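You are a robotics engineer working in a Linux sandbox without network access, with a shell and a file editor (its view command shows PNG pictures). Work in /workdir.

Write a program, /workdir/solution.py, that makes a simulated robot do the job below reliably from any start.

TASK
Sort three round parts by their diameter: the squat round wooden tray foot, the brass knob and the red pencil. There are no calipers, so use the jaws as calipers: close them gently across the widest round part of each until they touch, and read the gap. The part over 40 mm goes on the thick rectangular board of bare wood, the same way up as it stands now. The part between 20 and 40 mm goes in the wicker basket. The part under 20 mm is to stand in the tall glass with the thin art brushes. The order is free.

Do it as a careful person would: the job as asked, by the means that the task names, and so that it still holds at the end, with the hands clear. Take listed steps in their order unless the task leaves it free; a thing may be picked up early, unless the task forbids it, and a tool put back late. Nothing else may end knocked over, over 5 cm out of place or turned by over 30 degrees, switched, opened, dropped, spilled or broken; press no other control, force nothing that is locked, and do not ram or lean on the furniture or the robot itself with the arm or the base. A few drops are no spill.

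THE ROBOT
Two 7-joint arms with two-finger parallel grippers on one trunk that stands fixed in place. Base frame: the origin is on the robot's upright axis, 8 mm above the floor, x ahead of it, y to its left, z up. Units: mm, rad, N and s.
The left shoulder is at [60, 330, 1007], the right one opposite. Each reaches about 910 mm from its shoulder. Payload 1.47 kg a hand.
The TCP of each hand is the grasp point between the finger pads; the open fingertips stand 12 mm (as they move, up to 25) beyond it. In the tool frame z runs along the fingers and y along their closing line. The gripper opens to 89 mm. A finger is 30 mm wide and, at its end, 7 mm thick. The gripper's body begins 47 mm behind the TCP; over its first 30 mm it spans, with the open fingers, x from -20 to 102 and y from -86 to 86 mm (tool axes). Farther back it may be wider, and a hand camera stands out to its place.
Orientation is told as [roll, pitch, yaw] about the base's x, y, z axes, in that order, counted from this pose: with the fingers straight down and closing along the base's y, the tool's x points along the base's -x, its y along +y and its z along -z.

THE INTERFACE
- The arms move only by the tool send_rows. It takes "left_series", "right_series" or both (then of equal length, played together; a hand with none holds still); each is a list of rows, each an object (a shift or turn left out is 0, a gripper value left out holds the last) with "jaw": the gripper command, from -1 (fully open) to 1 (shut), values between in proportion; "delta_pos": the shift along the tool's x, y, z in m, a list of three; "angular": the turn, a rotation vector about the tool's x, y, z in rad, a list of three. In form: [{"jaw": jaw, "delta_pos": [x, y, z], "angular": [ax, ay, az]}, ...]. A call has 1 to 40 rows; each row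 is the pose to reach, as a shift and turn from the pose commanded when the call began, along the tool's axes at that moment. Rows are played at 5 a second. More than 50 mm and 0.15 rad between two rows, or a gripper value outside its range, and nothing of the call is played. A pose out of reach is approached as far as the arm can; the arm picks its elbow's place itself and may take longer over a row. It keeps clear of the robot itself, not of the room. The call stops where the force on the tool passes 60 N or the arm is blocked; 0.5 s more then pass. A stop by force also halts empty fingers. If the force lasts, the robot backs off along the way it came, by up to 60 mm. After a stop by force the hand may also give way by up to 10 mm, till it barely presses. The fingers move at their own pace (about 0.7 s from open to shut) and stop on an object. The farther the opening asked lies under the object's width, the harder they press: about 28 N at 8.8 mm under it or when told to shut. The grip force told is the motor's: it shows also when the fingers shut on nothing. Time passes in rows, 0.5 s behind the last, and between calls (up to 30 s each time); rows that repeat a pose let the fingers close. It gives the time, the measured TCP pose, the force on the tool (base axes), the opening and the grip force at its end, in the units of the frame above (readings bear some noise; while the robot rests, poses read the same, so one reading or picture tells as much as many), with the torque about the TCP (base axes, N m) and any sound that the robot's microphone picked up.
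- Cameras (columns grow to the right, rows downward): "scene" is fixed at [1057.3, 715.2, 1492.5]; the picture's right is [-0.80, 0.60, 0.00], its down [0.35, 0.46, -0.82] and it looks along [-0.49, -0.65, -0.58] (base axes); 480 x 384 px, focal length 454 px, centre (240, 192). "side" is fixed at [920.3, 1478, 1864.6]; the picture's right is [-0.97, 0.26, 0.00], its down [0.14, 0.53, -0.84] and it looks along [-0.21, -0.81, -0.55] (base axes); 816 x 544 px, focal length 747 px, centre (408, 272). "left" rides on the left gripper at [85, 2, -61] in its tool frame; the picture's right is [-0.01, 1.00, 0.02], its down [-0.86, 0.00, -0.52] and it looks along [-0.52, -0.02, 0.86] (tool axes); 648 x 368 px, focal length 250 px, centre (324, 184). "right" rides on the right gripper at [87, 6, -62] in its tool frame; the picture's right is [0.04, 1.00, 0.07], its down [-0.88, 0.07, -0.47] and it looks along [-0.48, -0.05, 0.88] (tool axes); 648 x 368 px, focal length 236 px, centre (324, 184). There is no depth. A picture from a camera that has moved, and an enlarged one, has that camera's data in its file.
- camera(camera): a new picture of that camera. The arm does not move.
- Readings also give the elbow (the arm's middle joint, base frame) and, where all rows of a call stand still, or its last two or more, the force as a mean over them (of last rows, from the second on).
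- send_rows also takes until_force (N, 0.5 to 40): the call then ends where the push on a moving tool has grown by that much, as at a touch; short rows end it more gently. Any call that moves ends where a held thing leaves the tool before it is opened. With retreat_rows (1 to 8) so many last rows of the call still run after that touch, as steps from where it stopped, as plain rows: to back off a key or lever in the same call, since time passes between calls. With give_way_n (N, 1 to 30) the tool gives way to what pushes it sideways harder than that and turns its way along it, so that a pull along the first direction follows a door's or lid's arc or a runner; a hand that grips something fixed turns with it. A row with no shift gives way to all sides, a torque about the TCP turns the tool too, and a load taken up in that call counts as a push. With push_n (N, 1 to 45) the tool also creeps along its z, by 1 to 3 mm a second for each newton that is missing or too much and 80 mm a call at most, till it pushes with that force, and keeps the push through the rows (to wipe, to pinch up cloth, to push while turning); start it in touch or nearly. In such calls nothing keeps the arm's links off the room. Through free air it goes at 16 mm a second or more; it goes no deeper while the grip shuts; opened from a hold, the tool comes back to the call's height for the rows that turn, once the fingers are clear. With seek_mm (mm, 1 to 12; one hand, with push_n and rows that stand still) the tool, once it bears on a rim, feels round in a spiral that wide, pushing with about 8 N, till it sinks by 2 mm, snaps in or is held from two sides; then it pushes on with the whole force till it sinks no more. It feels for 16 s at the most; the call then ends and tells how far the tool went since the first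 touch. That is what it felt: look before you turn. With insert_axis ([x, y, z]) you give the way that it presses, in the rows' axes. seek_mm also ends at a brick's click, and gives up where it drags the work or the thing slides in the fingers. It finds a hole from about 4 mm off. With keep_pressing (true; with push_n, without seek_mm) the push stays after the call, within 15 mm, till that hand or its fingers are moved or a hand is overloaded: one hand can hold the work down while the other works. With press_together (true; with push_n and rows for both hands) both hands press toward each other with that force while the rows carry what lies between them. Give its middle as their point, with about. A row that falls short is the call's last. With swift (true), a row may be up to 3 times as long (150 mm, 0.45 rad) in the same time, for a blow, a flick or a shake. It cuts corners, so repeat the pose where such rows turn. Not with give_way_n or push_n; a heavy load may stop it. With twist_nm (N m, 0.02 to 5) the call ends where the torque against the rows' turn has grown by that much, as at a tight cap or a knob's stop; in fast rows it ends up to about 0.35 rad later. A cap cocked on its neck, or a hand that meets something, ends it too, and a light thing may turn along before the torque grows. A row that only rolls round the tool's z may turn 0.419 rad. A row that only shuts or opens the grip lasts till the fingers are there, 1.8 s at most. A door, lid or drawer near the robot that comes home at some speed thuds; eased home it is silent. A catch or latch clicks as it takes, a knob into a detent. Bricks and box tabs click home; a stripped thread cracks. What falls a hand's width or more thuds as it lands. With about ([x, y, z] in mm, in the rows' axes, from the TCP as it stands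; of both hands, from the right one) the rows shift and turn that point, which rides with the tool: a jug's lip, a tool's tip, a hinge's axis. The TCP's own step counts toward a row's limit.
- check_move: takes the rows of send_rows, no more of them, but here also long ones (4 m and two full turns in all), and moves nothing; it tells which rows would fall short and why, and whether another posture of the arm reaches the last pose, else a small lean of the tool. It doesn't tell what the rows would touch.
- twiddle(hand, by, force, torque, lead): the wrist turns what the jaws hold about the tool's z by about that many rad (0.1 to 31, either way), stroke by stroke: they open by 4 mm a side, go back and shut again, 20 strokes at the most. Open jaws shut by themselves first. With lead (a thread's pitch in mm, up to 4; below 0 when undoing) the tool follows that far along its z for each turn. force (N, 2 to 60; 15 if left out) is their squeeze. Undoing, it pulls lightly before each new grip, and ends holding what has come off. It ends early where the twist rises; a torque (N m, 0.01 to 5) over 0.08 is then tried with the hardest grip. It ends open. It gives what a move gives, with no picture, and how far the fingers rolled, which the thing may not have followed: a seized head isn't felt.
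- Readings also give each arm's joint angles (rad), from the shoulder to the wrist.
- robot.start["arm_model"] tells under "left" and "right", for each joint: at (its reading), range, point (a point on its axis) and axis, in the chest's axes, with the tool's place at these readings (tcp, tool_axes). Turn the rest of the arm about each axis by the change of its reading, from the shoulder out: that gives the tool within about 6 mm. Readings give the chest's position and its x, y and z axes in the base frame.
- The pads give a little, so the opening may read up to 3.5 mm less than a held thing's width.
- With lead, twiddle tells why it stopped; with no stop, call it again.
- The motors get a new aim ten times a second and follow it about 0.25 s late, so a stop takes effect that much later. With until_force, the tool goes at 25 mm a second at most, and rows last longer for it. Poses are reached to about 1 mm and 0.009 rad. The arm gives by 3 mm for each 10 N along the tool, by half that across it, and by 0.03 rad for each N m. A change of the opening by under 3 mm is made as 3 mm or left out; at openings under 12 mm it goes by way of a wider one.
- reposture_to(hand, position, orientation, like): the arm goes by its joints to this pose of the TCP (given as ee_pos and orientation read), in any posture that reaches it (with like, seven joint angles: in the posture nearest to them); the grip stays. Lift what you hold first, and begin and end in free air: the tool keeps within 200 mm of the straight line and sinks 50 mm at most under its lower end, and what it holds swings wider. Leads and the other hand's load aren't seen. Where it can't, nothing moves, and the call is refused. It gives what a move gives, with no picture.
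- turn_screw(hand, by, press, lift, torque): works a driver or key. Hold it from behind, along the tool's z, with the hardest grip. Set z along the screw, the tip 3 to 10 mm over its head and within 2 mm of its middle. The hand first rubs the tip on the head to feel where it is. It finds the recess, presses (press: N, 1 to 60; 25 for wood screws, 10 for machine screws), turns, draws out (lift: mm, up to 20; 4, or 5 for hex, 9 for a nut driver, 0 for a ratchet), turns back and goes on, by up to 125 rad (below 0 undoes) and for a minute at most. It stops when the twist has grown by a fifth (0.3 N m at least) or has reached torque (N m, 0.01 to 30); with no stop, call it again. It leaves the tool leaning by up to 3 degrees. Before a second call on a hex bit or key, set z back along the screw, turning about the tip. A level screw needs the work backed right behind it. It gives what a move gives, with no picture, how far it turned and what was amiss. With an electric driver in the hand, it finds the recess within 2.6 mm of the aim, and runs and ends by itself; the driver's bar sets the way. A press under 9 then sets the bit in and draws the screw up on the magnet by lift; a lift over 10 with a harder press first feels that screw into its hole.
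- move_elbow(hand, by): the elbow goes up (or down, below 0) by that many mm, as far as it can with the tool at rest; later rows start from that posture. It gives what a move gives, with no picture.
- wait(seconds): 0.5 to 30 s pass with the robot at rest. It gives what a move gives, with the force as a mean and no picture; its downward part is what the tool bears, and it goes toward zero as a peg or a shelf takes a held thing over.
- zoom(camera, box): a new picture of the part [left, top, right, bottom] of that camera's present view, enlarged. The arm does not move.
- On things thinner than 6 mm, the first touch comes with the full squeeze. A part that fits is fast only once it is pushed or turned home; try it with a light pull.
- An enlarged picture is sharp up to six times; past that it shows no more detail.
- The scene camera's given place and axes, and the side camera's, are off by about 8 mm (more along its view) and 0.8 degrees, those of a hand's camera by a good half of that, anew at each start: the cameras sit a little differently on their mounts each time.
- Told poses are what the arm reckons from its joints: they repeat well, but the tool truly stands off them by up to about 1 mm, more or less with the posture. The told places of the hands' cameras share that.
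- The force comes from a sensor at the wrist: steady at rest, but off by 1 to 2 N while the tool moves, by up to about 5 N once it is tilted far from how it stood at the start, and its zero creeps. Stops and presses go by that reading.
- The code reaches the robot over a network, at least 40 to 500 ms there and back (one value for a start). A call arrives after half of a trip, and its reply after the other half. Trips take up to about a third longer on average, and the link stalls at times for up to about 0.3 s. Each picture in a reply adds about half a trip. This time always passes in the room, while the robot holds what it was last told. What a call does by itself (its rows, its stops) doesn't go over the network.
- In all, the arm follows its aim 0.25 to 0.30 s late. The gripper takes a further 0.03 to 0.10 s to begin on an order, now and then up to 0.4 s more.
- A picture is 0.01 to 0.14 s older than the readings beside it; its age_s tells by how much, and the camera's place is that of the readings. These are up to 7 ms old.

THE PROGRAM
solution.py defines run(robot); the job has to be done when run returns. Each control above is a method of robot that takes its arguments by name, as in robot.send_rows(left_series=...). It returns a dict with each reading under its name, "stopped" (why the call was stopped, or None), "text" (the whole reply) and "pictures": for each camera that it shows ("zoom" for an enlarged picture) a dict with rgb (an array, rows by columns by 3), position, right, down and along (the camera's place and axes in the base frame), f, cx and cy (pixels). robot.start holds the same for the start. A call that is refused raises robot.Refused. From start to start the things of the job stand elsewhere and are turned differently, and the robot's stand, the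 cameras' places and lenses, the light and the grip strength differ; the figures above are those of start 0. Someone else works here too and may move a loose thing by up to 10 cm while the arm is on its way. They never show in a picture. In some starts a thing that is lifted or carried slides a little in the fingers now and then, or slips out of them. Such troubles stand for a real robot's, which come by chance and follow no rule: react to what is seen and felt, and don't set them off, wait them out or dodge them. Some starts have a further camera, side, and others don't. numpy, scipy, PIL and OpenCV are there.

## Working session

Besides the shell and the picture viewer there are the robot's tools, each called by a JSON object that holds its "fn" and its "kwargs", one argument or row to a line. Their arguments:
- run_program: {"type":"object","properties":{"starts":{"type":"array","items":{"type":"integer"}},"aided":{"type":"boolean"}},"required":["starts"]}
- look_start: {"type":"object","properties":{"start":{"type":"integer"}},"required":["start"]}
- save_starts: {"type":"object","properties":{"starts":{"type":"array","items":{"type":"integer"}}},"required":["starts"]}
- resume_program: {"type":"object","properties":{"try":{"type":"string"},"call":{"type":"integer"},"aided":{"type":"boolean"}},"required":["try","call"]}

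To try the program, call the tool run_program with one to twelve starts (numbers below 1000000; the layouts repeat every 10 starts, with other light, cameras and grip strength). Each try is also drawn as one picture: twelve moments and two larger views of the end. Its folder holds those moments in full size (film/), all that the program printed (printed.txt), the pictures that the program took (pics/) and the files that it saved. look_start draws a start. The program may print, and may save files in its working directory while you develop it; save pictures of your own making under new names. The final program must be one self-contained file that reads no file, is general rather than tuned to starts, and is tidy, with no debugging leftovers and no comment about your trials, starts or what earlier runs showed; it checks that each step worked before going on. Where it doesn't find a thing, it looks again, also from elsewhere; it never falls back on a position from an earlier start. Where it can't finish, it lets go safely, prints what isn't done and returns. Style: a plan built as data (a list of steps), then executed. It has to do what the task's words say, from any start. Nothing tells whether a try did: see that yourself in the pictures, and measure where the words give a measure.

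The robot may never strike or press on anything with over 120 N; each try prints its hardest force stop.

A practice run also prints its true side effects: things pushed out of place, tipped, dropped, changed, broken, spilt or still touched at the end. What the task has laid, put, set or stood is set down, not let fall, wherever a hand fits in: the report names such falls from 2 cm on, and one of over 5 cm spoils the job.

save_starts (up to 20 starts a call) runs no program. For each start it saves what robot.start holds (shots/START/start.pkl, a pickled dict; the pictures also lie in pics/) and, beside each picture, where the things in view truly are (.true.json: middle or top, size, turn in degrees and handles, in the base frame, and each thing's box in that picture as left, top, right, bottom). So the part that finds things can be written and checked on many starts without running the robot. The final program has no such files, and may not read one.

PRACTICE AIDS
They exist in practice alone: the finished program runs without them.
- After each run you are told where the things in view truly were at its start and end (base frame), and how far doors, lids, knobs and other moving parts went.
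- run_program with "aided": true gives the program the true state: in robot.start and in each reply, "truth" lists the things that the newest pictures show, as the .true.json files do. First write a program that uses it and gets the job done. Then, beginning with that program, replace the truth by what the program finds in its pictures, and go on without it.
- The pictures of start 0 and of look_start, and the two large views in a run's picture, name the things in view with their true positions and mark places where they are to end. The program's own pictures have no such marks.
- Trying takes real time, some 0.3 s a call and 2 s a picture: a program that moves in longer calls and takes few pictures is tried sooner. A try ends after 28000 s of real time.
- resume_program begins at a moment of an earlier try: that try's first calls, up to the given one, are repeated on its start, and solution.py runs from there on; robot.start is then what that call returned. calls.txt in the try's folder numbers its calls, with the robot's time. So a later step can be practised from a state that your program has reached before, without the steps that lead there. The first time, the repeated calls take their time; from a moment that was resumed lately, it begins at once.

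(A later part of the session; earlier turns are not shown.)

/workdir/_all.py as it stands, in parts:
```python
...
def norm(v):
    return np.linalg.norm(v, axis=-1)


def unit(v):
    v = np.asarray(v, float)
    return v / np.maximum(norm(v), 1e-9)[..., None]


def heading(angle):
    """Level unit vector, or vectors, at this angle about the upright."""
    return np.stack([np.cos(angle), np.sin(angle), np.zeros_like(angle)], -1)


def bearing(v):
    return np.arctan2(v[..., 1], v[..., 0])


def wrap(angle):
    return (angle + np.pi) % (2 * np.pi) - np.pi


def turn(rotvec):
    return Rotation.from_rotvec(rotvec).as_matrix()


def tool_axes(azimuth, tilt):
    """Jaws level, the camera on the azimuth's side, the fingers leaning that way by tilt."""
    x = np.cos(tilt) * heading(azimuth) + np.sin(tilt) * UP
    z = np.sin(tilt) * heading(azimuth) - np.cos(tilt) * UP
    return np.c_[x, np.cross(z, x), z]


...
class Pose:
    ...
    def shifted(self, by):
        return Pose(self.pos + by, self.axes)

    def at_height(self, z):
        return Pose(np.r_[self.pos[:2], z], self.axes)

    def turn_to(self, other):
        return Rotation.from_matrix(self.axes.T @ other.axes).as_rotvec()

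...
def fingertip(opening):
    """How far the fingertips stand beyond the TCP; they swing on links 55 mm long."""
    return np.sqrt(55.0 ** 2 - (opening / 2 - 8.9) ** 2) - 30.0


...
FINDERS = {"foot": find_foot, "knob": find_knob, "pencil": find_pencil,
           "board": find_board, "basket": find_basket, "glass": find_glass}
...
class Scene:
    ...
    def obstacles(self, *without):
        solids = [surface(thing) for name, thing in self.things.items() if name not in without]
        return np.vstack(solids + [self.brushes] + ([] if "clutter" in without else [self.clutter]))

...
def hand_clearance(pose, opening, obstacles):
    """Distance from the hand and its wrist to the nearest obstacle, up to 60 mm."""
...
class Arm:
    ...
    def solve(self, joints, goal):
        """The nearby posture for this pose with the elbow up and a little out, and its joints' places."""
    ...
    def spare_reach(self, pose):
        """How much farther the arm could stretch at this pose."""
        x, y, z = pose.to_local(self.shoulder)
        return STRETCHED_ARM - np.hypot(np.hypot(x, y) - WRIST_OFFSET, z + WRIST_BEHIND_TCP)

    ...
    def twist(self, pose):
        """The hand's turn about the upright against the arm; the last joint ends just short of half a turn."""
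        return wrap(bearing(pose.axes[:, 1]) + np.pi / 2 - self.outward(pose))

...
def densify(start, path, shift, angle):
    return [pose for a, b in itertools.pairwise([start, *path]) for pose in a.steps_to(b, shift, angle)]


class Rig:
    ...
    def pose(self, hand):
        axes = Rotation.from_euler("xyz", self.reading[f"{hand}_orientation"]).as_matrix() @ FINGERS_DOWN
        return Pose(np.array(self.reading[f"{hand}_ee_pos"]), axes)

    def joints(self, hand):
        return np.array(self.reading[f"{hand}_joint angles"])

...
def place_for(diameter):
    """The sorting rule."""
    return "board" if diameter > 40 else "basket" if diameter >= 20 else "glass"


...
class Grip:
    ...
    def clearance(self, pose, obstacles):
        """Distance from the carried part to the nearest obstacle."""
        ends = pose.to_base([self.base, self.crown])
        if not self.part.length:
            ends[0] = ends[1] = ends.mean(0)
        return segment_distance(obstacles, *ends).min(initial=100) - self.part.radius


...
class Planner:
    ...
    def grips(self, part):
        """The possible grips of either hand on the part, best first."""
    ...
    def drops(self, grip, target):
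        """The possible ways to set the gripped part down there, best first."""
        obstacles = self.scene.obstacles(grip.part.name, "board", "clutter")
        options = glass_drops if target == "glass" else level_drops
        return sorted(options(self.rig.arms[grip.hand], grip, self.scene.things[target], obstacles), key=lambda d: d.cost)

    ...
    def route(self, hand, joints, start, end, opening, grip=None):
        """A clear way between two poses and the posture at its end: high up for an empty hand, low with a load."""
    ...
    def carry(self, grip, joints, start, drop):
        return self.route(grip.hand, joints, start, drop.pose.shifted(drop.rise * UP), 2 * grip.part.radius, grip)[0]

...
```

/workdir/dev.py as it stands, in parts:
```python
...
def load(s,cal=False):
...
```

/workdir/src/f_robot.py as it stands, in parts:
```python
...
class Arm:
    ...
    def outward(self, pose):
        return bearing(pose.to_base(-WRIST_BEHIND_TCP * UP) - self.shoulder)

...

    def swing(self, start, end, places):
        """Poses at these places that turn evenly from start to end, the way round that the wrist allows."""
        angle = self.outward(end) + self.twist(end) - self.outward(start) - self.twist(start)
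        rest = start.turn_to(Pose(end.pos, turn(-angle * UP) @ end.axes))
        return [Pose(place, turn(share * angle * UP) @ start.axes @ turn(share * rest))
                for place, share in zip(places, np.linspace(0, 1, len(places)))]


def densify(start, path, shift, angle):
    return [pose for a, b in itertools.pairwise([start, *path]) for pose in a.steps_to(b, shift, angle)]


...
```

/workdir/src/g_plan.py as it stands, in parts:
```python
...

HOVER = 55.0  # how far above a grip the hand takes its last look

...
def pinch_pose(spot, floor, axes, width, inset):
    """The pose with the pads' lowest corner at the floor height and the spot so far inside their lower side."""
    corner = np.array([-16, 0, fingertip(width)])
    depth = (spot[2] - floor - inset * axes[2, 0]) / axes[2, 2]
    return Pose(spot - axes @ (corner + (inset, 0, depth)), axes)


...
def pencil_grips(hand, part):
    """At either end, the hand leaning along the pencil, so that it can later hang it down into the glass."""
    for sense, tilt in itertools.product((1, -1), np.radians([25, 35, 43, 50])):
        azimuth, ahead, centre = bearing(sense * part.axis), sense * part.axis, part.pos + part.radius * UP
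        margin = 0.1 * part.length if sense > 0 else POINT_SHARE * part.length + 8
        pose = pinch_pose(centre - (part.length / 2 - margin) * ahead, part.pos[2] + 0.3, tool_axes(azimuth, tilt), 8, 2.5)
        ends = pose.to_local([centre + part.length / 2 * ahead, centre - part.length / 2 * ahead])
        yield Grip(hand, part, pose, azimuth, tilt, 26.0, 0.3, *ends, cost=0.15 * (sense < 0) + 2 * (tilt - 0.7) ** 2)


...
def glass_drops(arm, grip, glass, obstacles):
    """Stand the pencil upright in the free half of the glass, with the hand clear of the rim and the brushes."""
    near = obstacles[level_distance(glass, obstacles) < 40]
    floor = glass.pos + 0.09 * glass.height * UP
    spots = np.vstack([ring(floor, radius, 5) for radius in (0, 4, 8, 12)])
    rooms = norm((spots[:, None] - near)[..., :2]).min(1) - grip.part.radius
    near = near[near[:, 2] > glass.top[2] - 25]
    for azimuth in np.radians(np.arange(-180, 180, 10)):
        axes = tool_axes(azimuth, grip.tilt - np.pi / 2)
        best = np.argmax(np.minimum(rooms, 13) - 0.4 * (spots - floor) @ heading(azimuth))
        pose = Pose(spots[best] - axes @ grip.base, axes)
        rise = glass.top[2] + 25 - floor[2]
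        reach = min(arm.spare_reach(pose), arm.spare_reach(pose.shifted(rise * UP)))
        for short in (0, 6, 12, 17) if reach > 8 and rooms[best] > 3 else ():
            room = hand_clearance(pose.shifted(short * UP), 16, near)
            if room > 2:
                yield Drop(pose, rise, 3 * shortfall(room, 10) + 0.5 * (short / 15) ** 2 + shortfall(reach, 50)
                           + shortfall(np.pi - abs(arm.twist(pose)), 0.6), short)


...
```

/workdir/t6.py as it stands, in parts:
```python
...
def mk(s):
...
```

```bash
cd /workdir; cat dev.py t6.py t7.py collect1.py t4.py
```

```text
import pickle,glob,re,time,sys
def build(upto='z'):
    return ''.join(open(f).read() for f in sorted(glob.glob('/workdir/src/*.py')) if f.split('/')[-1][0]<=upto)
exec(compile(build(),'/workdir/_all.py','exec')); open('/workdir/_all.py','w').write(build())
STARTS=sorted(int(re.findall(r's(\d+)\.pkl',f)[0]) for f in glob.glob('/workdir/data/s*.pkl'))
SHORT={'wooden tray foot':'foot','sample board':'board','spare drawer knob':'knob','wicker basket':'basket','pencil':'pencil','tall glass':'glass'}
def load(s,cal=False):
    P=pickle.load(open(f'/workdir/data/s{s}.pkl','rb'))
    V=[View(v,v['hand'],Pose(*v['pose']),88.7) for v in P['views']]
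    T={SHORT[t['name']]:t for t in P['truth'] if t['name'] in SHORT}
    T['brush']=[t for t in P['truth'] if 'brush' in t['name']]
    T['z']=T['board']['foot_top_z'][0]
    T['zooms']={SHORT[k]:View(v,'left',Pose(*v['pose']),88.7) for k,v in P['zooms'].items()}
    T['start']=P['start']
    if cal:
        m,z=pickle.load(open(f'/workdir/data/cal{s}.pkl','rb'))
        for v in V+list(T['zooms'].values()): v.correct(m[v.hand])
        T['zest']=z
    return V,T
def tile(ims,cols,name='/workdir/v/a.png',scale=1):
    ims=[np.dstack([i]*3) if i.ndim==2 else i for i in ims]
    h=max(i.shape[0] for i in ims); w=max(i.shape[1] for i in ims)
    ims=[cv2.copyMakeBorder(np.ascontiguousarray(np.clip(i,0,255).astype('u1')),0,h-i.shape[0]+2,0,w-i.shape[1]+2,0) for i in ims]
    ims+=[ims[0]*0]*(-len(ims)%cols)
    M=np.vstack([np.hstack(ims[i:i+cols]) for i in range(0,len(ims),cols)])
    cv2.imwrite(name,cv2.resize(M,None,fx=scale,fy=scale,interpolation=cv2.INTER_AREA)[...,::-1])
def col(t): return np.exp(t)-16
np.set_printoptions(precision=2,suppress=True,linewidth=200)
from dev import *
class Fake:
    def __init__(s,st): s.start=st
    def check_move(s,**k): return {'text':'every row is in reach'}
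def mk(s):
    V,T=load(s,1); V=V[2:]
    rig=Rig(Fake(T['start'])); rd=dict(T['start'])
    for h in HANDS:
        P=Pose(np.array([430,SIDE[h]*520,1200.]),tool_axes(0,.52)); q=np.array([0.426, -0.688, -0.194, 2.143, -0.26, 1.173, 0.281])
        for i in range(8): q,_=rig.arms[h].solve(q,P)
        rd[h+'_ee_pos']=P.pos; rd[h+'_orientation']=Rotation.from_matrix(P.axes@FINGERS_DOWN).as_euler('xyz'); rd[h+'_joint angles']=q
    rig.reading=rd
    sc=Scene(T['z'])
    for n in FINDERS:
        t=T[n]; sc.things[n]=Thing(n,np.r_[t['centre'][:2],T['z']],t['size'][1]/2,t['size'][2],t['size'][0] if n in('pencil','board') else 0,np.radians(t['yaw']))
    sc.chart(V)
    return rig,sc,Planner(rig,sc)
if __name__=='__main__':
  for s in range(10):
    rig,sc,pl=mk(s)
    for n in('foot','knob','pencil'):
        t0=time.time(); p=sc.things[n]; tg=place_for(2*p.radius); g,way=pl.pick(p,tg)
        if g is None: print(s,n,'NONE',len(pl.grips(p))); continue
        d=pl.drops(g,tg)[0]; a=rig.arms[g.hand]
        w,j=pl.route(g.hand,rig.joints(g.hand),rig.pose(g.hand),g.pose.shifted(HOVER*UP),g.opening); c=pl.carry(g,j,w[-1],d)
        print(s,n,g.hand,'az %.0f tilt %.0f cost %.2f tw %.1f'%(np.degrees(g.azimuth),np.degrees(g.tilt),g.cost,a.twist(g.pose)),'| drop cost %.2f short %d tw %.1f reach %.0f room %.1f'%(d.cost,d.short,a.twist(d.pose),a.spare_reach(d.pose),hand_clearance(d.pose.shifted(d.short*UP),16,sc.obstacles(n,'board'))),'h',c and round(c[0].pos[2]-sc.z),c and round(c[3].pos[2]-sc.z),'%.1fs'%(time.time()-t0))
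from t6 import *
for s,n in [(1,'pencil'),(7,'pencil'),(8,'pencil'),(9,'pencil'),(6,'knob')]:
    rig,sc,pl=mk(s); p=sc.things[n]; tg=place_for(2*p.radius)
    for g in pl.grips(p)[:7]:
        D=pl.drops(g,tg); a=rig.arms[g.hand]
        w,j=pl.route(g.hand,rig.joints(g.hand),rig.pose(g.hand),g.pose.shifted(HOVER*UP),g.opening)
        print(s,g.hand,'az %.0f tilt %.0f cost %.2f'%(np.degrees(g.azimuth),np.degrees(g.tilt),g.cost),'route',w is not None,len(D),[(round(np.degrees(bearing(d.pose.axes[:,0]))),d.short,round(float(d.cost),1),w and pl.carry(g,j,w[-1],d) is not None) for d in D[:4]])
import numpy as np, pickle, time
from scipy.spatial.transform import Rotation as Rot
R0=np.diag([-1.,1,-1])
H=('left','right')
def pose(r,h): return np.array(r[h+'_ee_pos']), Rot.from_euler('xyz',r[h+'_orientation']).as_matrix()@R0
def tool(az,tilt):
    z=np.array([np.sin(tilt)*np.cos(az),np.sin(tilt)*np.sin(az),-np.cos(tilt)])
    x=np.array([np.cos(tilt)*np.cos(az),np.cos(tilt)*np.sin(az),np.sin(tilt)])
    return np.c_[x,np.cross(z,x),z]
def unit(v): return np.array(v,float)/np.linalg.norm(v)
def run(robot):
    r=robot.start
    out=dict(start=robot.start,views=[],zooms={})
    he={}
    for h in H:
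        p,R=pose(r,h); c=r['pictures'][h]
        he[h]=(R.T@(c['position']-p),R.T@np.c_[c['right'],c['down'],c['along']])
        out['views'].append(dict(c,hand=h,pose=(p,R)))
    for h,s in zip(H,(1,-1)):
        r=robot.reposture_to(hand=h,position=[440,s*300,1200],orientation=Rot.from_matrix(tool(0,.52)@R0).as_euler('xyz').tolist(),like=[0,-.6,0,1.7,0,1,0])
    def view(h,eye,at,az):
        z=unit(np.r_[at,790]-eye); up=np.array([np.cos(az),np.sin(az),0]); x=unit(np.cross(z,up)); C=np.c_[x,np.cross(z,x),z]
        R=C@he[h][1].T
        return np.array(eye)-R@he[h][0],R
    def go(T):
        nonlocal r
        D={}
        for h,(p,R) in T.items():
            p0,Ra=pose(r,h); D[h]=Ra.T@(p-p0),Rot.from_matrix(Ra.T@R).as_rotvec()
        n=int(np.ceil(max(max(np.linalg.norm(d)/40,np.linalg.norm(w)/.14) for d,w in D.values())))
        r=robot.send_rows(**{h+'_series':[dict(delta_pos=(d*min(k,n)/n/1000).tolist(),angular=(w*min(k,n)/n).tolist()) for k in range(1,n+2)] for h,(d,w) in D.items()})
    S=[(((430,220,1260),(680,150),0),((430,-200,1260),(680,-150),0)),
       (((620,400,1250),(650,250),.3),((600,-90,1270),(640,-60),.6)),
       (((720,220,1270),(680,200),0),((720,-220,1270),(680,-200),0)),
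       (((600,70,1270),(640,60),-.6),((620,-420,1250),(650,-280),-.3))]
    truth={}
    for st in S:
        go({h:view(h,*a) for h,a in zip(H,st)})
        for h in H:
            c=robot.camera(camera=h); out['views'].append(dict(c['pictures'][h],hand=h,pose=pose(r,h)))
            for t in c.get('truth',[]) if isinstance(c.get('truth'),list) else c['truth']['things']: truth[t['name'],tuple(t['centre']) if 'brush' in t['name'] else 0]=t
    out['truth']=list(truth.values())
    cam=out['views'][-2]
    for n,k in [('wooden tray foot',6),('spare drawer knob',6),('tall glass',2.5)]:
        q=np.array(truth[n,0]['centre'])+[0,0,50*('glass' in n)]-cam['position']; z=q@cam['along']; u=cam['cx']+cam['f']*(q@cam['right'])/z; w=cam['cy']+cam['f']*(q@cam['down'])/z
        out['zooms'][n]=dict(robot.zoom(camera='left',box=[max(0,u-324/k),max(0,w-184/k),min(648,u+324/k),min(368,w+184/k)])['pictures']['zoom'],hand='left',pose=pose(r,'left'))
    pickle.dump(out,open('survey.pkl','wb'))
from dev import *
SS=[int(a) for a in sys.argv[2:]] or STARTS
for name in sys.argv[1].split(','):
  R=[]
  for s in SS:
    V,T=load(s,1); t0=time.time(); V=V[2:]; tr=T[name]
    t=FINDERS[name](V,WORKSPACE,T['zest']); c=np.array(tr['centre'])
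    if t is None or norm(t.pos[:2]-c[:2])>6: print(name,s,'BAD',t,c); continue
    dy=wrap(t.yaw-np.radians(tr['yaw'])); dy=wrap(2*dy)/2 if name=='board' else dy
    R.append([*(t.pos-c)[:2],t.radius-tr['size'][1]/2,t.top[2]-tr['foot_top_z'][1],t.length and t.length-tr['size'][0],t.length and np.degrees(dy),t.score,time.time()-t0])
  print(name,'dx dy dr dtop dlen dyaw score time\n',np.min(R,0),'\n',np.mean(R,0),'\n',np.max(R,0))
```

View /workdir/start0/pics/000_side.png

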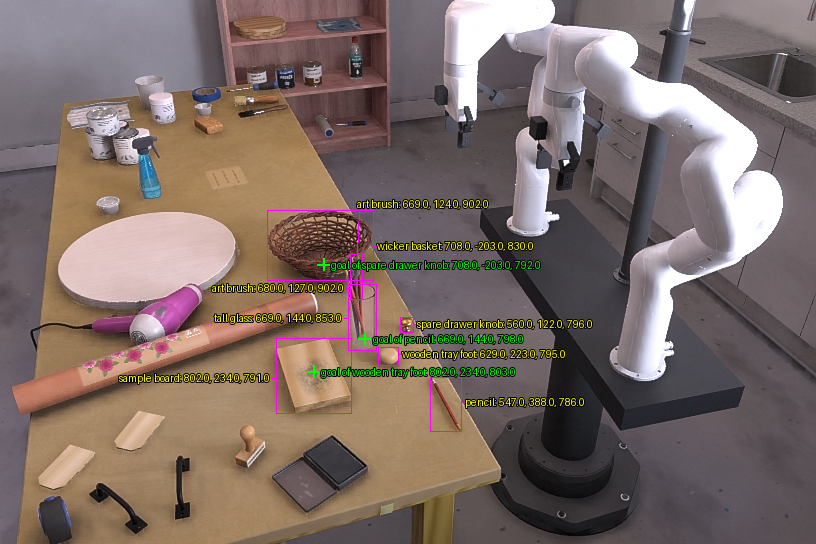

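View /workdir/start0/pics/000_scene.png

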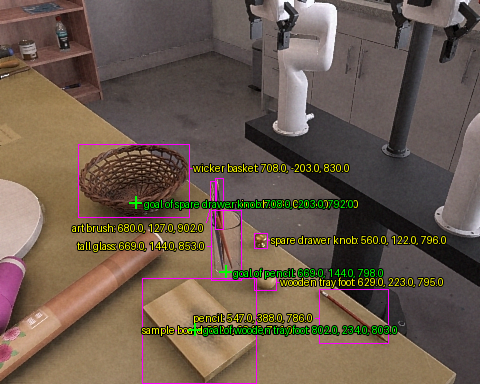

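```bash
cd /workdir; cat > t8.py <<'E'
from dev import *
for s in range(10):
    V,T=load(s)
    print(s,'z %.0f'%T['z'],' '.join('%s(%.0f,%.0f%s)'%(n,*T[n]['centre'][:2],(' y%.0f L%.0f'%(T[n]['yaw'],T[n]['size'][0])) if n=='pencil' else ' H%.0f D%.0f'%(T[n]['size'][2],T[n]['size'][0]) if n=='glass' else '') for n in FINDERS))
E
python t8.py; time python t6.py
```

```text
0 z 782 foot(629,223) knob(560,122) pencil(547,388 y94 L164) board(802,234) basket(708,-203) glass(669,144 H143 D61)
1 z 797 foot(552,27) knob(577,86) pencil(706,141 y-85 L181) board(799,21) basket(611,-417) glass(602,-166 H158 D67)
2 z 791 foot(516,-83) knob(523,74) pencil(725,226 y-1 L184) board(762,69) basket(580,-378) glass(642,107 H160 D68)
3 z 784 foot(558,94) knob(642,29) pencil(539,326 y109 L174) board(780,102) basket(677,-346) glass(659,145 H151 D65)
4 z 796 foot(543,33) knob(570,199) pencil(566,325 y-14 L173) board(768,221) basket(695,-365) glass(652,-47 H151 D64)
5 z 789 foot(526,41) knob(531,141) pencil(606,303 y26 L171) board(774,79) basket(660,-320) glass(555,-105 H149 D64)
6 z 787 foot(595,184) knob(676,88) pencil(758,355 y-168 L179) board(828,89) basket(642,-465) glass(577,56 H156 D66)
7 z 780 foot(615,125) knob(524,196) pencil(659,300 y82 L175) board(761,177) basket(672,-302) glass(651,-8 H152 D65)
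8 z 783 foot(656,49) knob(569,182) pencil(615,253 y-11 L185) board(795,235) basket(727,-367) glass(579,-40 H161 D69)
9 z 785 foot(736,50) knob(669,143) pencil(688,265 y0 L183) board(838,36) basket(634,-461) glass(692,-97 H160 D68)
0 foot left az -120 tilt 22 cost 0.61 tw -2.1 | drop cost 0.09 short 0 tw -0.4 reach 58 room 60.0 h 84 86 0.4s
0 knob right az 60 tilt 22 cost 0.23 tw 0.4 | drop cost 0.05 short 0 tw 0.4 reach 147 room 23.8 h 220 220 0.7s
0 pencil left az 94 tilt 50 cost 0.18 tw 2.0 | drop cost 0.51 short 12 tw 1.8 reach 143 room 7.5 h 220 272 0.5s
1 foot left az -90 tilt 32 cost 0.52 tw -1.2 | drop cost 0.12 short 0 tw -0.2 reach 45 room 60.0 h 85 87 0.4s
1 knob right az 45 tilt 12 cost 0.10 tw 0.1 | drop cost 0.03 short 0 tw 0.2 reach 213 room 24.8 h 220 220 1.1s
1 pencil NONE 7
2 foot right az 45 tilt 42 cost 0.81 tw 0.4 | drop cost 0.38 short 0 tw 0.7 reach 45 room 31.7 h 110 110 7.0s
2 knob right az 60 tilt 22 cost 0.23 tw 0.4 | drop cost 0.02 short 0 tw 0.4 reach 284 room 27.3 h 160 160 0.9s
2 pencil left az -1 tilt 50 cost 0.06 tw 0.2 | drop cost 0.34 short 12 tw -2.2 reach 209 room 9.2 h None None 1.2s
3 foot left az -15 tilt 32 cost 0.48 tw 0.2 | drop cost 0.39 short 0 tw 1.0 reach 49 room 14.0 h 85 87 1.0s
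3 knob right az 30 tilt 12 cost 0.07 tw -0.0 | drop cost 0.05 short 0 tw 0.0 reach 156 room 23.3 h 160 160 0.8s
3 pencil left az -71 tilt 50 cost 0.31 tw -1.8 | drop cost 0.65 short 17 tw -2.5 reach 234 room 9.4 h 290 313 0.5s
4 foot left az 0 tilt 12 cost 0.09 tw 0.6 | drop cost 0.03 short 0 tw 0.2 reach 55 room 60.0 h 83 84 0.5s
4 knob right az 45 tilt 22 cost 0.22 tw -0.0 | drop cost 0.05 short 0 tw 0.1 reach 177 room 23.6 h 220 220 0.8s
4 pencil left az -14 tilt 50 cost 0.07 tw -0.5 | drop cost 0.49 short 12 tw 2.1 reach 110 room 7.6 h 290 315 0.5s
5 foot left az -30 tilt 22 cost 0.22 tw 0.0 | drop cost 0.01 short 0 tw 0.1 reach 56 room 60.0 h 84 86 0.5s
5 knob right az 45 tilt 12 cost 0.07 tw -0.0 | drop cost 0.12 short 0 tw -0.0 reach 173 room 19.7 h 160 160 0.9s
5 pencil left az 26 tilt 50 cost 0.08 tw 0.9 | drop cost 0.48 short 12 tw 2.5 reach 196 room 7.7 h 290 313 0.7s
6 foot left az -30 tilt 32 cost 0.47 tw -0.3 | drop cost 0.11 short 0 tw 0.1 reach 42 room 51.2 h None None 5.1s
6 knob NONE 31
6 pencil left az 12 tilt 50 cost 0.21 tw 0.3 | drop cost 0.66 short 17 tw -1.6 reach 171 room 9.3 h None None 0.8s
7 foot left az -30 tilt 12 cost 0.07 tw -0.2 | drop cost 0.01 short 0 tw -0.1 reach 56 room 44.4 h 83 84 0.4s
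7 knob right az 45 tilt 12 cost 0.07 tw -0.1 | drop cost 0.00 short 0 tw -0.0 reach 160 room 30.9 h 220 220 1.0s
7 pencil NONE 7
8 foot left az -60 tilt 22 cost 0.24 tw -0.7 | drop cost 0.02 short 0 tw -0.5 reach 65 room 60.0 h 84 86 0.7s
8 knob right az 45 tilt 12 cost 0.07 tw -0.0 | drop cost 0.01 short 0 tw 0.1 reach 105 room 27.6 h 220 220 1.0s
8 pencil NONE 7
9 foot left az -15 tilt 32 cost 0.73 tw 0.2 | drop cost 0.38 short 0 tw 0.1 reach 35 room 60.0 h 85 87 0.3s
9 knob right az 30 tilt 22 cost 0.25 tw -0.2 | drop cost 0.01 short 0 tw -0.0 reach 224 room 31.3 h 220 220 0.9s
9 pencil NONE 6
real	0m49.549s
user	0m50.583s
sys	0m0.276s
```

```bash
cd /workdir; cat > t7.py <<'E'
from t6 import *
for s,n in [(1,'pencil'),(7,'pencil'),(8,'pencil'),(9,'pencil'),(6,'knob')]:
    rig,sc,pl=mk(s); p=sc.things[n]; tg=place_for(2*p.radius)
    for g in pl.grips(p)[:40]:
        if n=='knob' and g.hand=='left': continue
        D=pl.drops(g,tg); a=rig.arms[g.hand]
        w,j=pl.route(g.hand,rig.joints(g.hand),rig.pose(g.hand),g.pose.shifted(HOVER*UP),g.opening)
        print(s,g.hand,'az %.0f tilt %.0f cost %.2f reach %.0f tw %.1f'%(np.degrees(g.azimuth),np.degrees(g.tilt),g.cost,a.spare_reach(g.pose),a.twist(g.pose)),'route',w is not None,len(D),[(round(np.degrees(bearing(d.pose.axes[:,0]))),d.short,round(float(d.cost),1),round(a.spare_reach(d.pose)),round(float(a.twist(d.pose)),1),w and pl.carry(g,j,w[-1],d) is not None) for d in D[:4]])
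print(rig.arms['left'].limits, rig.arms['left'].shoulder, rig.arms['left'].points)
E
python t7.py
```

```text
1 left az -85 tilt 25 cost 0.21 reach 92 tw -1.5 route True 8 [(110, 17, 1.0, 172, 2.4, False), (80, 17, 1.0, 79, 1.8, False), (100, 17, 1.0, 149, 2.2, False), (90, 17, 1.0, 117, 2.0, False)]
1 left az -85 tilt 50 cost 0.38 reach 97 tw -1.6 route True 11 [(110, 12, 0.5, 118, 2.5, False), (100, 12, 0.5, 98, 2.3, False), (100, 17, 0.7, 98, 2.3, False), (110, 17, 0.9, 118, 2.5, False)]
1 left az -85 tilt 43 cost 0.48 reach 98 tw -1.6 route True 8 [(100, 17, 0.6, 116, 2.3, False), (110, 17, 0.7, 138, 2.5, False), (90, 17, 0.8, 89, 2.0, False), (110, 12, 0.8, 138, 2.5, False)]
1 left az -85 tilt 35 cost 0.51 reach 97 tw -1.5 route True 10 [(110, 17, 0.7, 156, 2.4, False), (90, 17, 0.7, 104, 2.0, False), (100, 17, 0.7, 133, 2.2, False), (80, 17, 1.0, 69, 1.8, False)]
1 right az 95 tilt 50 cost 2.33 reach 23 tw 1.4 route False 3 [(110, 17, 1.0, 101, 1.3, None), (110, 12, 1.4, 101, 1.3, None), (120, 17, 2.6, 133, 1.5, None)]
1 right az 95 tilt 43 cost 2.39 reach 18 tw 1.3 route False 3 [(110, 17, 1.0, 100, 1.3, None), (120, 17, 1.9, 137, 1.4, None), (110, 12, 2.1, 100, 1.3, None)]
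1 right az 95 tilt 35 cost 2.61 reach 10 tw 1.3 route False 2 [(110, 17, 1.4, 99, 1.2, None), (120, 17, 1.5, 140, 1.4, None)]
7 left az 82 tilt 25 cost 0.26 reach 115 tw 1.8 route True 0 []
7 left az -98 tilt 43 cost 0.28 reach 56 tw -2.0 route True 0 []
7 left az -98 tilt 35 cost 0.28 reach 70 tw -2.0 route True 0 []
7 left az -98 tilt 50 cost 0.36 reach 43 tw -2.1 route True 0 []
7 left az -98 tilt 25 cost 0.40 reach 86 tw -1.9 route True 0 []
7 left az 82 tilt 35 cost 0.46 reach 106 tw 1.8 route True 0 []
7 right az 82 tilt 35 cost 0.98 reach 11 tw 0.8 route True 8 [(-100, 17, 0.7, 145, -1.9, False), (-90, 17, 0.7, 108, -1.7, False), (-80, 17, 0.9, 69, -1.5, False), (-100, 12, 1.3, 145, -1.9, False)]
8 left az -11 tilt 43 cost 0.01 reach 383 tw -0.1 route True 0 []
8 left az -11 tilt 35 cost 0.02 reach 366 tw -0.1 route True 0 []
8 left az -11 tilt 50 cost 0.06 reach 391 tw -0.1 route True 0 []
8 left az -11 tilt 25 cost 0.14 reach 333 tw -0.1 route True 0 []
8 right az -11 tilt 50 cost 0.36 reach 25 tw -1.3 route True 16 [(-100, 12, 0.3, 193, -2.0, False), (-90, 12, 0.3, 163, -1.8, False), (-80, 12, 0.3, 131, -1.6, False), (-70, 12, 0.5, 98, -1.4, False)]
8 right az -11 tilt 43 cost 0.41 reach 20 tw -1.3 route True 12 [(-100, 12, 0.6, 207, -1.9, False), (-110, 12, 0.6, 237, -2.1, False), (-80, 12, 0.6, 137, -1.5, False), (-90, 12, 0.6, 173, -1.7, False)]
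8 right az -11 tilt 35 cost 0.64 reach 12 tw -1.3 route True 14 [(-80, 17, 0.6, 142, -1.5, False), (-100, 17, 0.6, 220, -1.9, False), (-90, 17, 0.6, 183, -1.7, False), (-70, 17, 0.7, 101, -1.3, False)]
9 left az 0 tilt 43 cost 0.01 reach 313 tw 0.2 route True 16 [(120, 17, 0.6, 123, 2.5, False), (110, 17, 0.6, 103, 2.3, False), (130, 17, 0.8, 137, 2.7, False), (120, 12, 0.8, 123, 2.5, False)]
9 left az 0 tilt 35 cost 0.02 reach 294 tw 0.2 route True 19 [(110, 17, 0.7, 119, 2.3, False), (120, 17, 0.7, 141, 2.5, False), (100, 17, 0.7, 91, 2.1, False), (130, 17, 0.8, 155, 2.7, False)]
9 left az 0 tilt 50 cost 0.06 reach 323 tw 0.2 route True 21 [(120, 12, 0.4, 103, 2.5, False), (130, 12, 0.5, 116, 2.8, False), (110, 12, 0.6, 85, 2.3, False), (160, 12, 0.7, 119, -2.8, False)]
9 left az 0 tilt 25 cost 0.14 reach 260 tw 0.1 route True 20 [(100, 17, 0.8, 104, 2.0, False), (110, 17, 0.8, 134, 2.2, False), (90, 17, 0.9, 68, 1.8, False), (170, 17, 0.9, 161, -2.5, False)]
9 right az 0 tilt 50 cost 0.40 reach 22 tw -1.0 route True 12 [(150, 12, 0.4, 124, 2.0, False), (160, 12, 0.4, 150, 2.2, False), (140, 12, 0.6, 95, 1.8, False), (150, 17, 0.6, 124, 2.0, False)]
9 right az 0 tilt 43 cost 0.61 reach 12 tw -1.0 route True 10 [(150, 17, 0.6, 138, 2.0, False), (160, 17, 0.6, 167, 2.2, False), (140, 17, 0.6, 105, 1.8, False), (150, 12, 0.8, 138, 2.0, False)]
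6 right az 105 tilt 42 cost 3.08 reach 17 tw 1.5 route True 20 [(30, 0.0, 0.6, 231, 1.0, False), (45, 0.0, 0.6, 195, 1.3, False), (15, 0.0, 0.6, 256, 0.7, False), (60, 0.0, 0.6, 153, 1.6, False)]
6 right az 105 tilt 32 cost 3.31 reach 12 tw 1.4 route True 32 [(30, 0.0, 0.2, 213, 0.9, False), (45, 0.0, 0.2, 184, 1.2, False), (15, 0.0, 0.2, 234, 0.6, False), (0, 0.0, 0.2, 246, 0.3, False)]
[[-3.05  3.05]
 [-2.02  2.06]
 [-3.05  3.05]
 [-0.05  3.16]
 [-3.05  3.05]
 [-1.66  3.11]
 [-3.05  3.05]] [  59.9  329.9 1007.1] [[  59.9  329.9 1007.1]
 [  59.9  329.9 1007.1]
 [ -16.   476.4 1249.2]
 [  20.6  450.5 1276.4]
 [ 275.6  254.7 1417.7]
 [ 275.6  254.7 1417.7]
 [ 333.3  205.2 1320.7]]
```

```bash
cd /workdir; python - <<'E'
import re
f=open('src/f_robot.py').read()
f=f.replace('''    def swing(self, start, end, places):
        """Poses at these places that turn evenly from start to end, the way round that the wrist allows."""
''','''    def drawn_in(self, pose):
        """The pose, moved toward the shoulder if it is out of reach."""
        for _ in range(3):
            pose = pose.shifted(min(self.spare_reach(pose) - 12, 0) * heading(self.outward(pose)))
        return pose

    def swing(self, start, end, places):
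        """Poses near these places that turn evenly from start to end, the way round that the wrist allows."""
''')
f=f.replace('''        return [Pose(place, turn(share * angle * UP) @ start.axes @ turn(share * rest))
''','''        return [self.drawn_in(Pose(place, turn(share * angle * UP) @ start.axes @ turn(share * rest)))
''')
open('src/f_robot.py','w').write(f)
g=open('src/g_plan.py').read()
g=g.replace('''    corner = np.array([-16, 0, fingertip(width)])
    depth = (spot[2] - floor - inset * axes[2, 0]) / axes[2, 2]
    return Pose(spot - axes @ (corner + (inset, 0, depth)), axes)
''','''    rising = 1 if axes[2, 0] >= 0 else -1
    depth = (spot[2] - floor - inset * abs(axes[2, 0])) / axes[2, 2]
    return Pose(spot - axes @ (rising * (inset - 16), 0, fingertip(width) + depth), axes)
''')
g=g.replace('''np.radians([25, 35, 43, 50])):
        azimuth, ahead, centre = bearing(sense * part.axis),''','''np.radians(PT)):
        azimuth, ahead, centre = bearing(sense * tilt * part.axis),''')
g=g.replace('''2 * (tilt - 0.7) ** 2)''','''2 * (abs(tilt) - 0.7) ** 2)''')
g=g.replace('''        axes = tool_axes(azimuth, grip.tilt - np.pi / 2)
        best = np.argmax(np.minimum(rooms, 13) - 0.4 * (spots - floor) @ heading(azimuth))
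''','''        axes = tool_axes(azimuth, grip.tilt - np.sign(grip.tilt) * np.pi / 2)
        best = np.argmax(np.minimum(rooms, 13) + 0.5 * (spots - floor) @ axes[:, 2])
''')
g=g.replace("HOVER = 55.0","PT=[-27,-18,25,35,43,50]\nHOVER = 55.0")
open('src/g_plan.py','w').write(g)
t=open('t6.py').read()
t=t.replace("for n in('foot','knob','pencil'):","for n in sys.argv[1].split(','):").replace("if __name__=='__main__':\n","if __name__=='__main__':\n  if len(sys.argv)>2: PT[:]=eval(sys.argv[2])\n")
open('t6.py','w').write(t)
E
python t6.py pencil '[25,35,43,50]' > o1 & python t6.py pencil '[-27,-18]' > o2; wait; cat o1; echo; cat o2
```

```text
0 pencil left az 94 tilt 50 cost 0.18 tw 2.0 | drop cost 0.51 short 12 tw -2.5 reach 231 room 7.5 h 290 307 0.9s
1 pencil left az -85 tilt 50 cost 0.38 tw -1.6 | drop cost 0.47 short 12 tw 2.5 reach 118 room 7.8 h 290 322 0.9s
2 pencil left az -1 tilt 50 cost 0.06 tw 0.2 | drop cost 0.34 short 12 tw -2.2 reach 209 room 9.2 h 420 420 0.9s
3 pencil left az -71 tilt 50 cost 0.31 tw -1.8 | drop cost 0.65 short 17 tw -2.5 reach 234 room 9.4 h 290 313 0.6s
4 pencil left az -14 tilt 50 cost 0.07 tw -0.5 | drop cost 0.49 short 12 tw 2.1 reach 110 room 7.6 h 220 280 0.6s
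5 pencil right az 26 tilt 50 cost 0.07 tw -0.6 | drop cost 0.49 short 12 tw 1.3 reach 137 room 7.6 h 290 313 0.8s
6 pencil left az 12 tilt 50 cost 0.21 tw 0.3 | drop cost 0.66 short 17 tw -1.6 reach 171 room 9.3 h 420 420 0.7s
7 pencil NONE 7
8 pencil NONE 7
9 pencil left az 0 tilt 50 cost 0.06 tw 0.2 | drop cost 0.43 short 12 tw 2.5 reach 103 room 8.2 h 290 324 0.5s

0 pencil left az -86 tilt -27 cost 0.16 tw -1.3 | drop cost 1.01 short 17 tw -0.1 reach 300 room 6.5 h 290 302 0.6s
1 pencil left az 95 tilt -27 cost 0.29 tw 1.7 | drop cost 0.88 short 17 tw -0.7 reach 170 room 7.2 h 290 317 0.8s
2 pencil left az 179 tilt -27 cost 0.37 tw -3.0 | drop cost 0.73 short 17 tw 0.9 reach 284 room 8.3 h 350 350 1.1s
3 pencil left az 109 tilt -27 cost 0.33 tw 1.5 | drop cost 1.52 short 17 tw -0.9 reach 272 room 4.6 h 290 308 0.7s
4 pencil left az 166 tilt -27 cost 0.34 tw 2.8 | drop cost 1.02 short 17 tw -0.5 reach 216 room 6.4 h 220 275 0.8s
5 pencil left az -154 tilt -27 cost 0.28 tw -2.4 | drop cost 0.81 short 17 tw -1.6 reach 107 room 7.6 h 290 308 0.6s
6 pencil left az -168 tilt -27 cost 0.60 tw -2.9 | drop cost 1.67 short 17 tw 0.2 reach 355 room 4.1 h 350 350 0.6s
7 pencil NONE 3
8 pencil NONE 3
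9 pencil left az -180 tilt -27 cost 0.37 tw -3.0 | drop cost 0.84 short 17 tw -1.1 reach 102 room 7.4 h 290 319 0.6s
```

```bash
cd /workdir; cat > t7.py <<'E'
from t6 import *
for s,n in [(8,'pencil'),(7,'pencil')]:
    rig,sc,pl=mk(s); p=sc.things[n]; tg=place_for(2*p.radius)
    gl=sc.things['glass']; print('brush bearing',np.degrees(bearing((sc.brushes-gl.pos).mean(0))))
    for g in pl.grips(p)[:40]:
        D=pl.drops(g,tg); a=rig.arms[g.hand]
        if not D: continue
        w,j=pl.route(g.hand,rig.joints(g.hand),rig.pose(g.hand),g.pose.shifted(HOVER*UP),g.opening)
        print(s,g.hand,'az %.0f tilt %.0f cost %.2f reach %.0f tw %.1f'%(np.degrees(g.azimuth),np.degrees(g.tilt),g.cost,a.spare_reach(g.pose),a.twist(g.pose)),'route',w is not None,len(D))
        d=D[0]; start=w[-1]; end=d.pose.shifted(d.rise*UP); ob=sc.obstacles(n)
        first,last=(q.at_height(max(q.pos[2],sc.z+420)).pos for q in (start,end))
        path=a.swing(start,end,np.linspace(first,last,7))+[end]
        for q in densify(start,path,60,.3):
            j,pts=a.solve(j,q)
            print(q.pos,'reach %.0f hand %.0f load %.0f'%(a.spare_reach(q),hand_clearance(q,8,ob),g.clearance(q,ob)),j)
        break
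E
python t7.py
```

```text
brush bearing 150.53212967833136
8 right az -11 tilt 50 cost 0.36 reach 25 tw -1.3 route True 16
[528.83 256.58 922.57] reach 37 hand 60 load 96 [ 1.29  0.94 -0.35  1.05 -0.66  1.02  1.61]
[523.33 244.48 978.66] reach 42 hand 60 load 96 [ 1.3   0.83 -0.35  1.09 -0.66  1.07  1.56]
[ 517.82  232.38 1034.74] reach 42 hand 60 load 96 [ 1.31  0.74 -0.35  1.09 -0.66  1.13  1.49]
[ 512.32  220.28 1090.83] reach 37 hand 60 load 96 [ 1.32  0.67 -0.35  1.05 -0.65  1.21  1.42]
[ 506.82  208.18 1146.91] reach 27 hand 60 load 96 [ 1.31  0.64 -0.35  0.95 -0.63  1.31  1.33]
[ 501.32  196.08 1203.  ] reach 12 hand 60 load 96 [ 1.29  0.66 -0.35  0.76 -0.6   1.44  1.22]
[ 492.13  153.3  1203.  ] reach 12 hand 60 load 96 [ 1.26  0.61 -0.34  0.76 -0.52  1.58  1.26]
[ 482.94  110.52 1203.  ] reach 11 hand 60 load 96 [ 1.21  0.56 -0.34  0.76 -0.42  1.71  1.3 ]
[ 474.53   79.32 1203.  ] reach 10 hand 60 load 71 [ 1.16  0.53 -0.34  0.74 -0.31  1.81  1.36]
[ 466.11   48.11 1203.  ] reach 11 hand 60 load 59 [ 1.09  0.48 -0.34  0.76 -0.2   1.89  1.43]
[ 466.79   31.57 1203.  ] reach 9 hand 60 load 33 [ 1.01  0.48 -0.34  0.73 -0.07  1.94  1.52]
[ 467.46   15.02 1203.  ] reach 10 hand 60 load 26 [ 0.93  0.45 -0.34  0.76  0.06  1.96  1.61]
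[ 485.21    8.46 1203.  ] reach 9 hand 60 load 18 [ 0.83  0.46 -0.35  0.73  0.21  1.95  1.69]
[ 502.96    1.9  1203.  ] reach 11 hand 60 load 13 [ 0.74  0.46 -0.35  0.76  0.35  1.91  1.78]
[ 539.21   -5.65 1203.  ] reach 11 hand 60 load 5 [ 0.64  0.49 -0.35  0.75  0.48  1.85  1.84]
[ 575.45  -13.2  1203.  ] reach 12 hand 60 load 26 [ 0.55  0.52 -0.34  0.76  0.61  1.77  1.9 ]
[ 580.64  -40.96 1203.  ] reach 48 hand 60 load 33 [ 0.58  0.3  -0.38  1.14  0.65  1.54  1.88]
[ 585.83  -68.71 1203.  ] reach 83 hand 60 load 38 [ 0.56  0.16 -0.39  1.39  0.72  1.37  1.87]
[ 585.83  -68.71 1143.68] reach 119 hand 60 load 26 [ 0.58  0.12 -0.37  1.59  0.73  1.22  1.78]
brush bearing 156.76488211920818
7 right az 82 tilt 35 cost 0.98 reach 11 tw 0.8 route True 8
[633.76 217.89 920.65] reach 24 hand 54 load 96 [ 0.83  0.99 -0.35  0.9   0.87  0.96 -1.14]
[618.48 206.65 976.52] reach 33 hand 60 load 96 [ 0.86  0.85 -0.37  0.99  0.84  1.   -1.11]
[ 603.2   195.41 1032.39] reach 36 hand 60 load 96 [ 0.88  0.74 -0.39  1.03  0.79  1.07 -1.06]
[ 587.92  184.17 1088.26] reach 33 hand 60 load 96 [ 0.88  0.66 -0.4   1.01  0.74  1.15 -1.01]
[ 572.64  172.93 1144.13] reach 25 hand 60 load 96 [ 0.86  0.61 -0.39  0.92  0.7   1.26 -0.94]
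[ 557.36  161.69 1200.  ] reach 12 hand 60 load 96 [ 0.82  0.61 -0.38  0.74  0.68  1.41 -0.86]
[ 553.19  131.15 1200.  ] reach 16 hand 60 load 96 [ 0.91  0.54 -0.46  0.83  0.51  1.42 -0.58]
[ 549.03  100.62 1200.  ] reach 11 hand 60 load 96 [ 0.93  0.55 -0.49  0.76  0.36  1.54 -0.3 ]
[ 526.5    61.05 1200.  ] reach 12 hand 60 load 96 [ 0.95  0.5  -0.49  0.78  0.27  1.69 -0.04]
[ 503.96   21.47 1200.  ] reach 10 hand 60 load 85 [ 0.92  0.49 -0.48  0.75  0.21  1.86  0.2 ]
[ 483.54   -3.44 1200.  ] reach 7 hand 60 load 61 [ 0.85  0.5  -0.45  0.68  0.27  2.02  0.45]
[ 463.12  -28.34 1200.  ] reach 9 hand 60 load 78 [ 0.8   0.46 -0.43  0.73  0.33  2.12  0.7 ]
[ 470.7   -28.75 1200.  ] reach 5 hand 60 load 90 [ 0.66  0.54 -0.41  0.61  0.52  2.19  0.97]
[ 478.28  -29.15 1200.  ] reach 10 hand 60 load 96 [ 0.6   0.51 -0.4   0.71  0.64  2.14  1.21]
[ 525.22  -21.84 1200.  ] reach 8 hand 60 load 75 [ 0.48  0.59 -0.38  0.66  0.83  2.06  1.43]
[ 572.15  -14.53 1200.  ] reach 12 hand 60 load 42 [ 0.43  0.6  -0.37  0.72  0.95  1.9   1.62]
[ 615.34  -23.96 1200.  ] reach 37 hand 60 load 12 [ 0.46  0.47 -0.4   1.02  1.01  1.61  1.66]
[ 658.52  -33.39 1200.  ] reach 62 hand 60 load 35 [ 0.48  0.39 -0.4   1.22  1.09  1.33  1.73]
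[ 658.52  -33.39 1158.03] reach 83 hand 60 load 28 [ 0.5   0.37 -0.38  1.35  1.1   1.26  1.64]
[ 658.52  -33.39 1116.07] reach 101 hand 60 load 24 [ 0.5   0.37 -0.36  1.45  1.13  1.19  1.55]
```

```bash
cd /workdir; python - <<'E'
f=open('src/f_robot.py').read()
a=f.index('        angle = self.outward(end)'); b=f.index('def densify')
f=f[:a]+'''        normal = np.cross(start.axes[:, 2], end.axes[:, 2])
        lean = unit(normal) * np.arctan2(norm(normal), start.axes[:, 2] @ end.axes[:, 2])
        rough = self.outward(start) + self.twist(start) - self.outward(end) - self.twist(end)
        roll = rough + wrap(start.turn_to(Pose(end.pos, turn(-lean) @ end.axes))[2] - rough)
        return [self.drawn_in(Pose(place, turn(share * lean) @ start.axes @ turn(share * roll * UP)))
                for place, share in zip(places, np.linspace(0, 1, len(places)))]


'''+f[b:]
open('src/f_robot.py','w').write(f)
E
python t6.py pencil '[25,35,43,50]' > o1 & python t6.py pencil '[-27,-18]' > o2; wait; cat o1; echo; cat o2
```

```text
0 pencil left az 94 tilt 50 cost 0.18 tw 2.0 | drop cost 0.51 short 12 tw -2.5 reach 231 room 7.5 h 420 420 1.2s
1 pencil left az -85 tilt 50 cost 0.38 tw -1.6 | drop cost 0.47 short 12 tw 2.5 reach 118 room 7.8 h 220 287 0.8s
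2 pencil left az -1 tilt 50 cost 0.06 tw 0.2 | drop cost 0.34 short 12 tw -2.2 reach 209 room 9.2 h 420 420 1.1s
3 pencil left az -71 tilt 50 cost 0.31 tw -1.8 | drop cost 0.65 short 17 tw -2.5 reach 234 room 9.4 h 290 313 0.5s
4 pencil left az -14 tilt 50 cost 0.07 tw -0.5 | drop cost 0.49 short 12 tw 2.1 reach 110 room 7.6 h 220 280 0.7s
5 pencil right az 26 tilt 50 cost 0.07 tw -0.6 | drop cost 0.49 short 12 tw 1.3 reach 137 room 7.6 h 220 278 0.8s
6 pencil left az 12 tilt 50 cost 0.21 tw 0.3 | drop cost 0.66 short 17 tw -1.6 reach 171 room 9.3 h 490 490 0.9s
7 pencil right az 82 tilt 35 cost 0.98 tw 0.8 | drop cost 0.67 short 17 tw -1.9 reach 145 room 9.0 h 220 278 0.7s
8 pencil right az -11 tilt 50 cost 0.36 tw -1.3 | drop cost 0.34 short 12 tw -2.0 reach 193 room 9.2 h 290 325 0.8s
9 pencil left az 0 tilt 50 cost 0.06 tw 0.2 | drop cost 0.43 short 12 tw 2.5 reach 103 room 8.2 h 290 324 0.6s

0 pencil left az -86 tilt -27 cost 0.16 tw -1.3 | drop cost 1.01 short 17 tw -0.1 reach 300 room 6.5 h 220 267 0.5s
1 pencil left az 95 tilt -27 cost 0.29 tw 1.7 | drop cost 0.88 short 17 tw -0.7 reach 170 room 7.2 h 290 317 0.7s
2 pencil left az 179 tilt -27 cost 0.37 tw -3.0 | drop cost 0.73 short 17 tw 0.9 reach 284 room 8.3 h 220 284 1.2s
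3 pencil left az 109 tilt -27 cost 0.33 tw 1.5 | drop cost 1.52 short 17 tw -0.9 reach 272 room 4.6 h 220 273 0.5s
4 pencil left az 166 tilt -27 cost 0.34 tw 2.8 | drop cost 1.02 short 17 tw -0.5 reach 216 room 6.4 h 290 310 0.8s
5 pencil left az -154 tilt -27 cost 0.28 tw -2.4 | drop cost 0.81 short 17 tw -1.6 reach 107 room 7.6 h 290 308 0.7s
6 pencil left az -168 tilt -27 cost 0.60 tw -2.9 | drop cost 1.67 short 17 tw 0.2 reach 355 room 4.1 h 290 313 0.7s
7 pencil NONE 3
8 pencil NONE 3
9 pencil left az -180 tilt -27 cost 0.37 tw -3.0 | drop cost 0.84 short 17 tw -1.1 reach 102 room 7.4 h 220 284 0.5s
```

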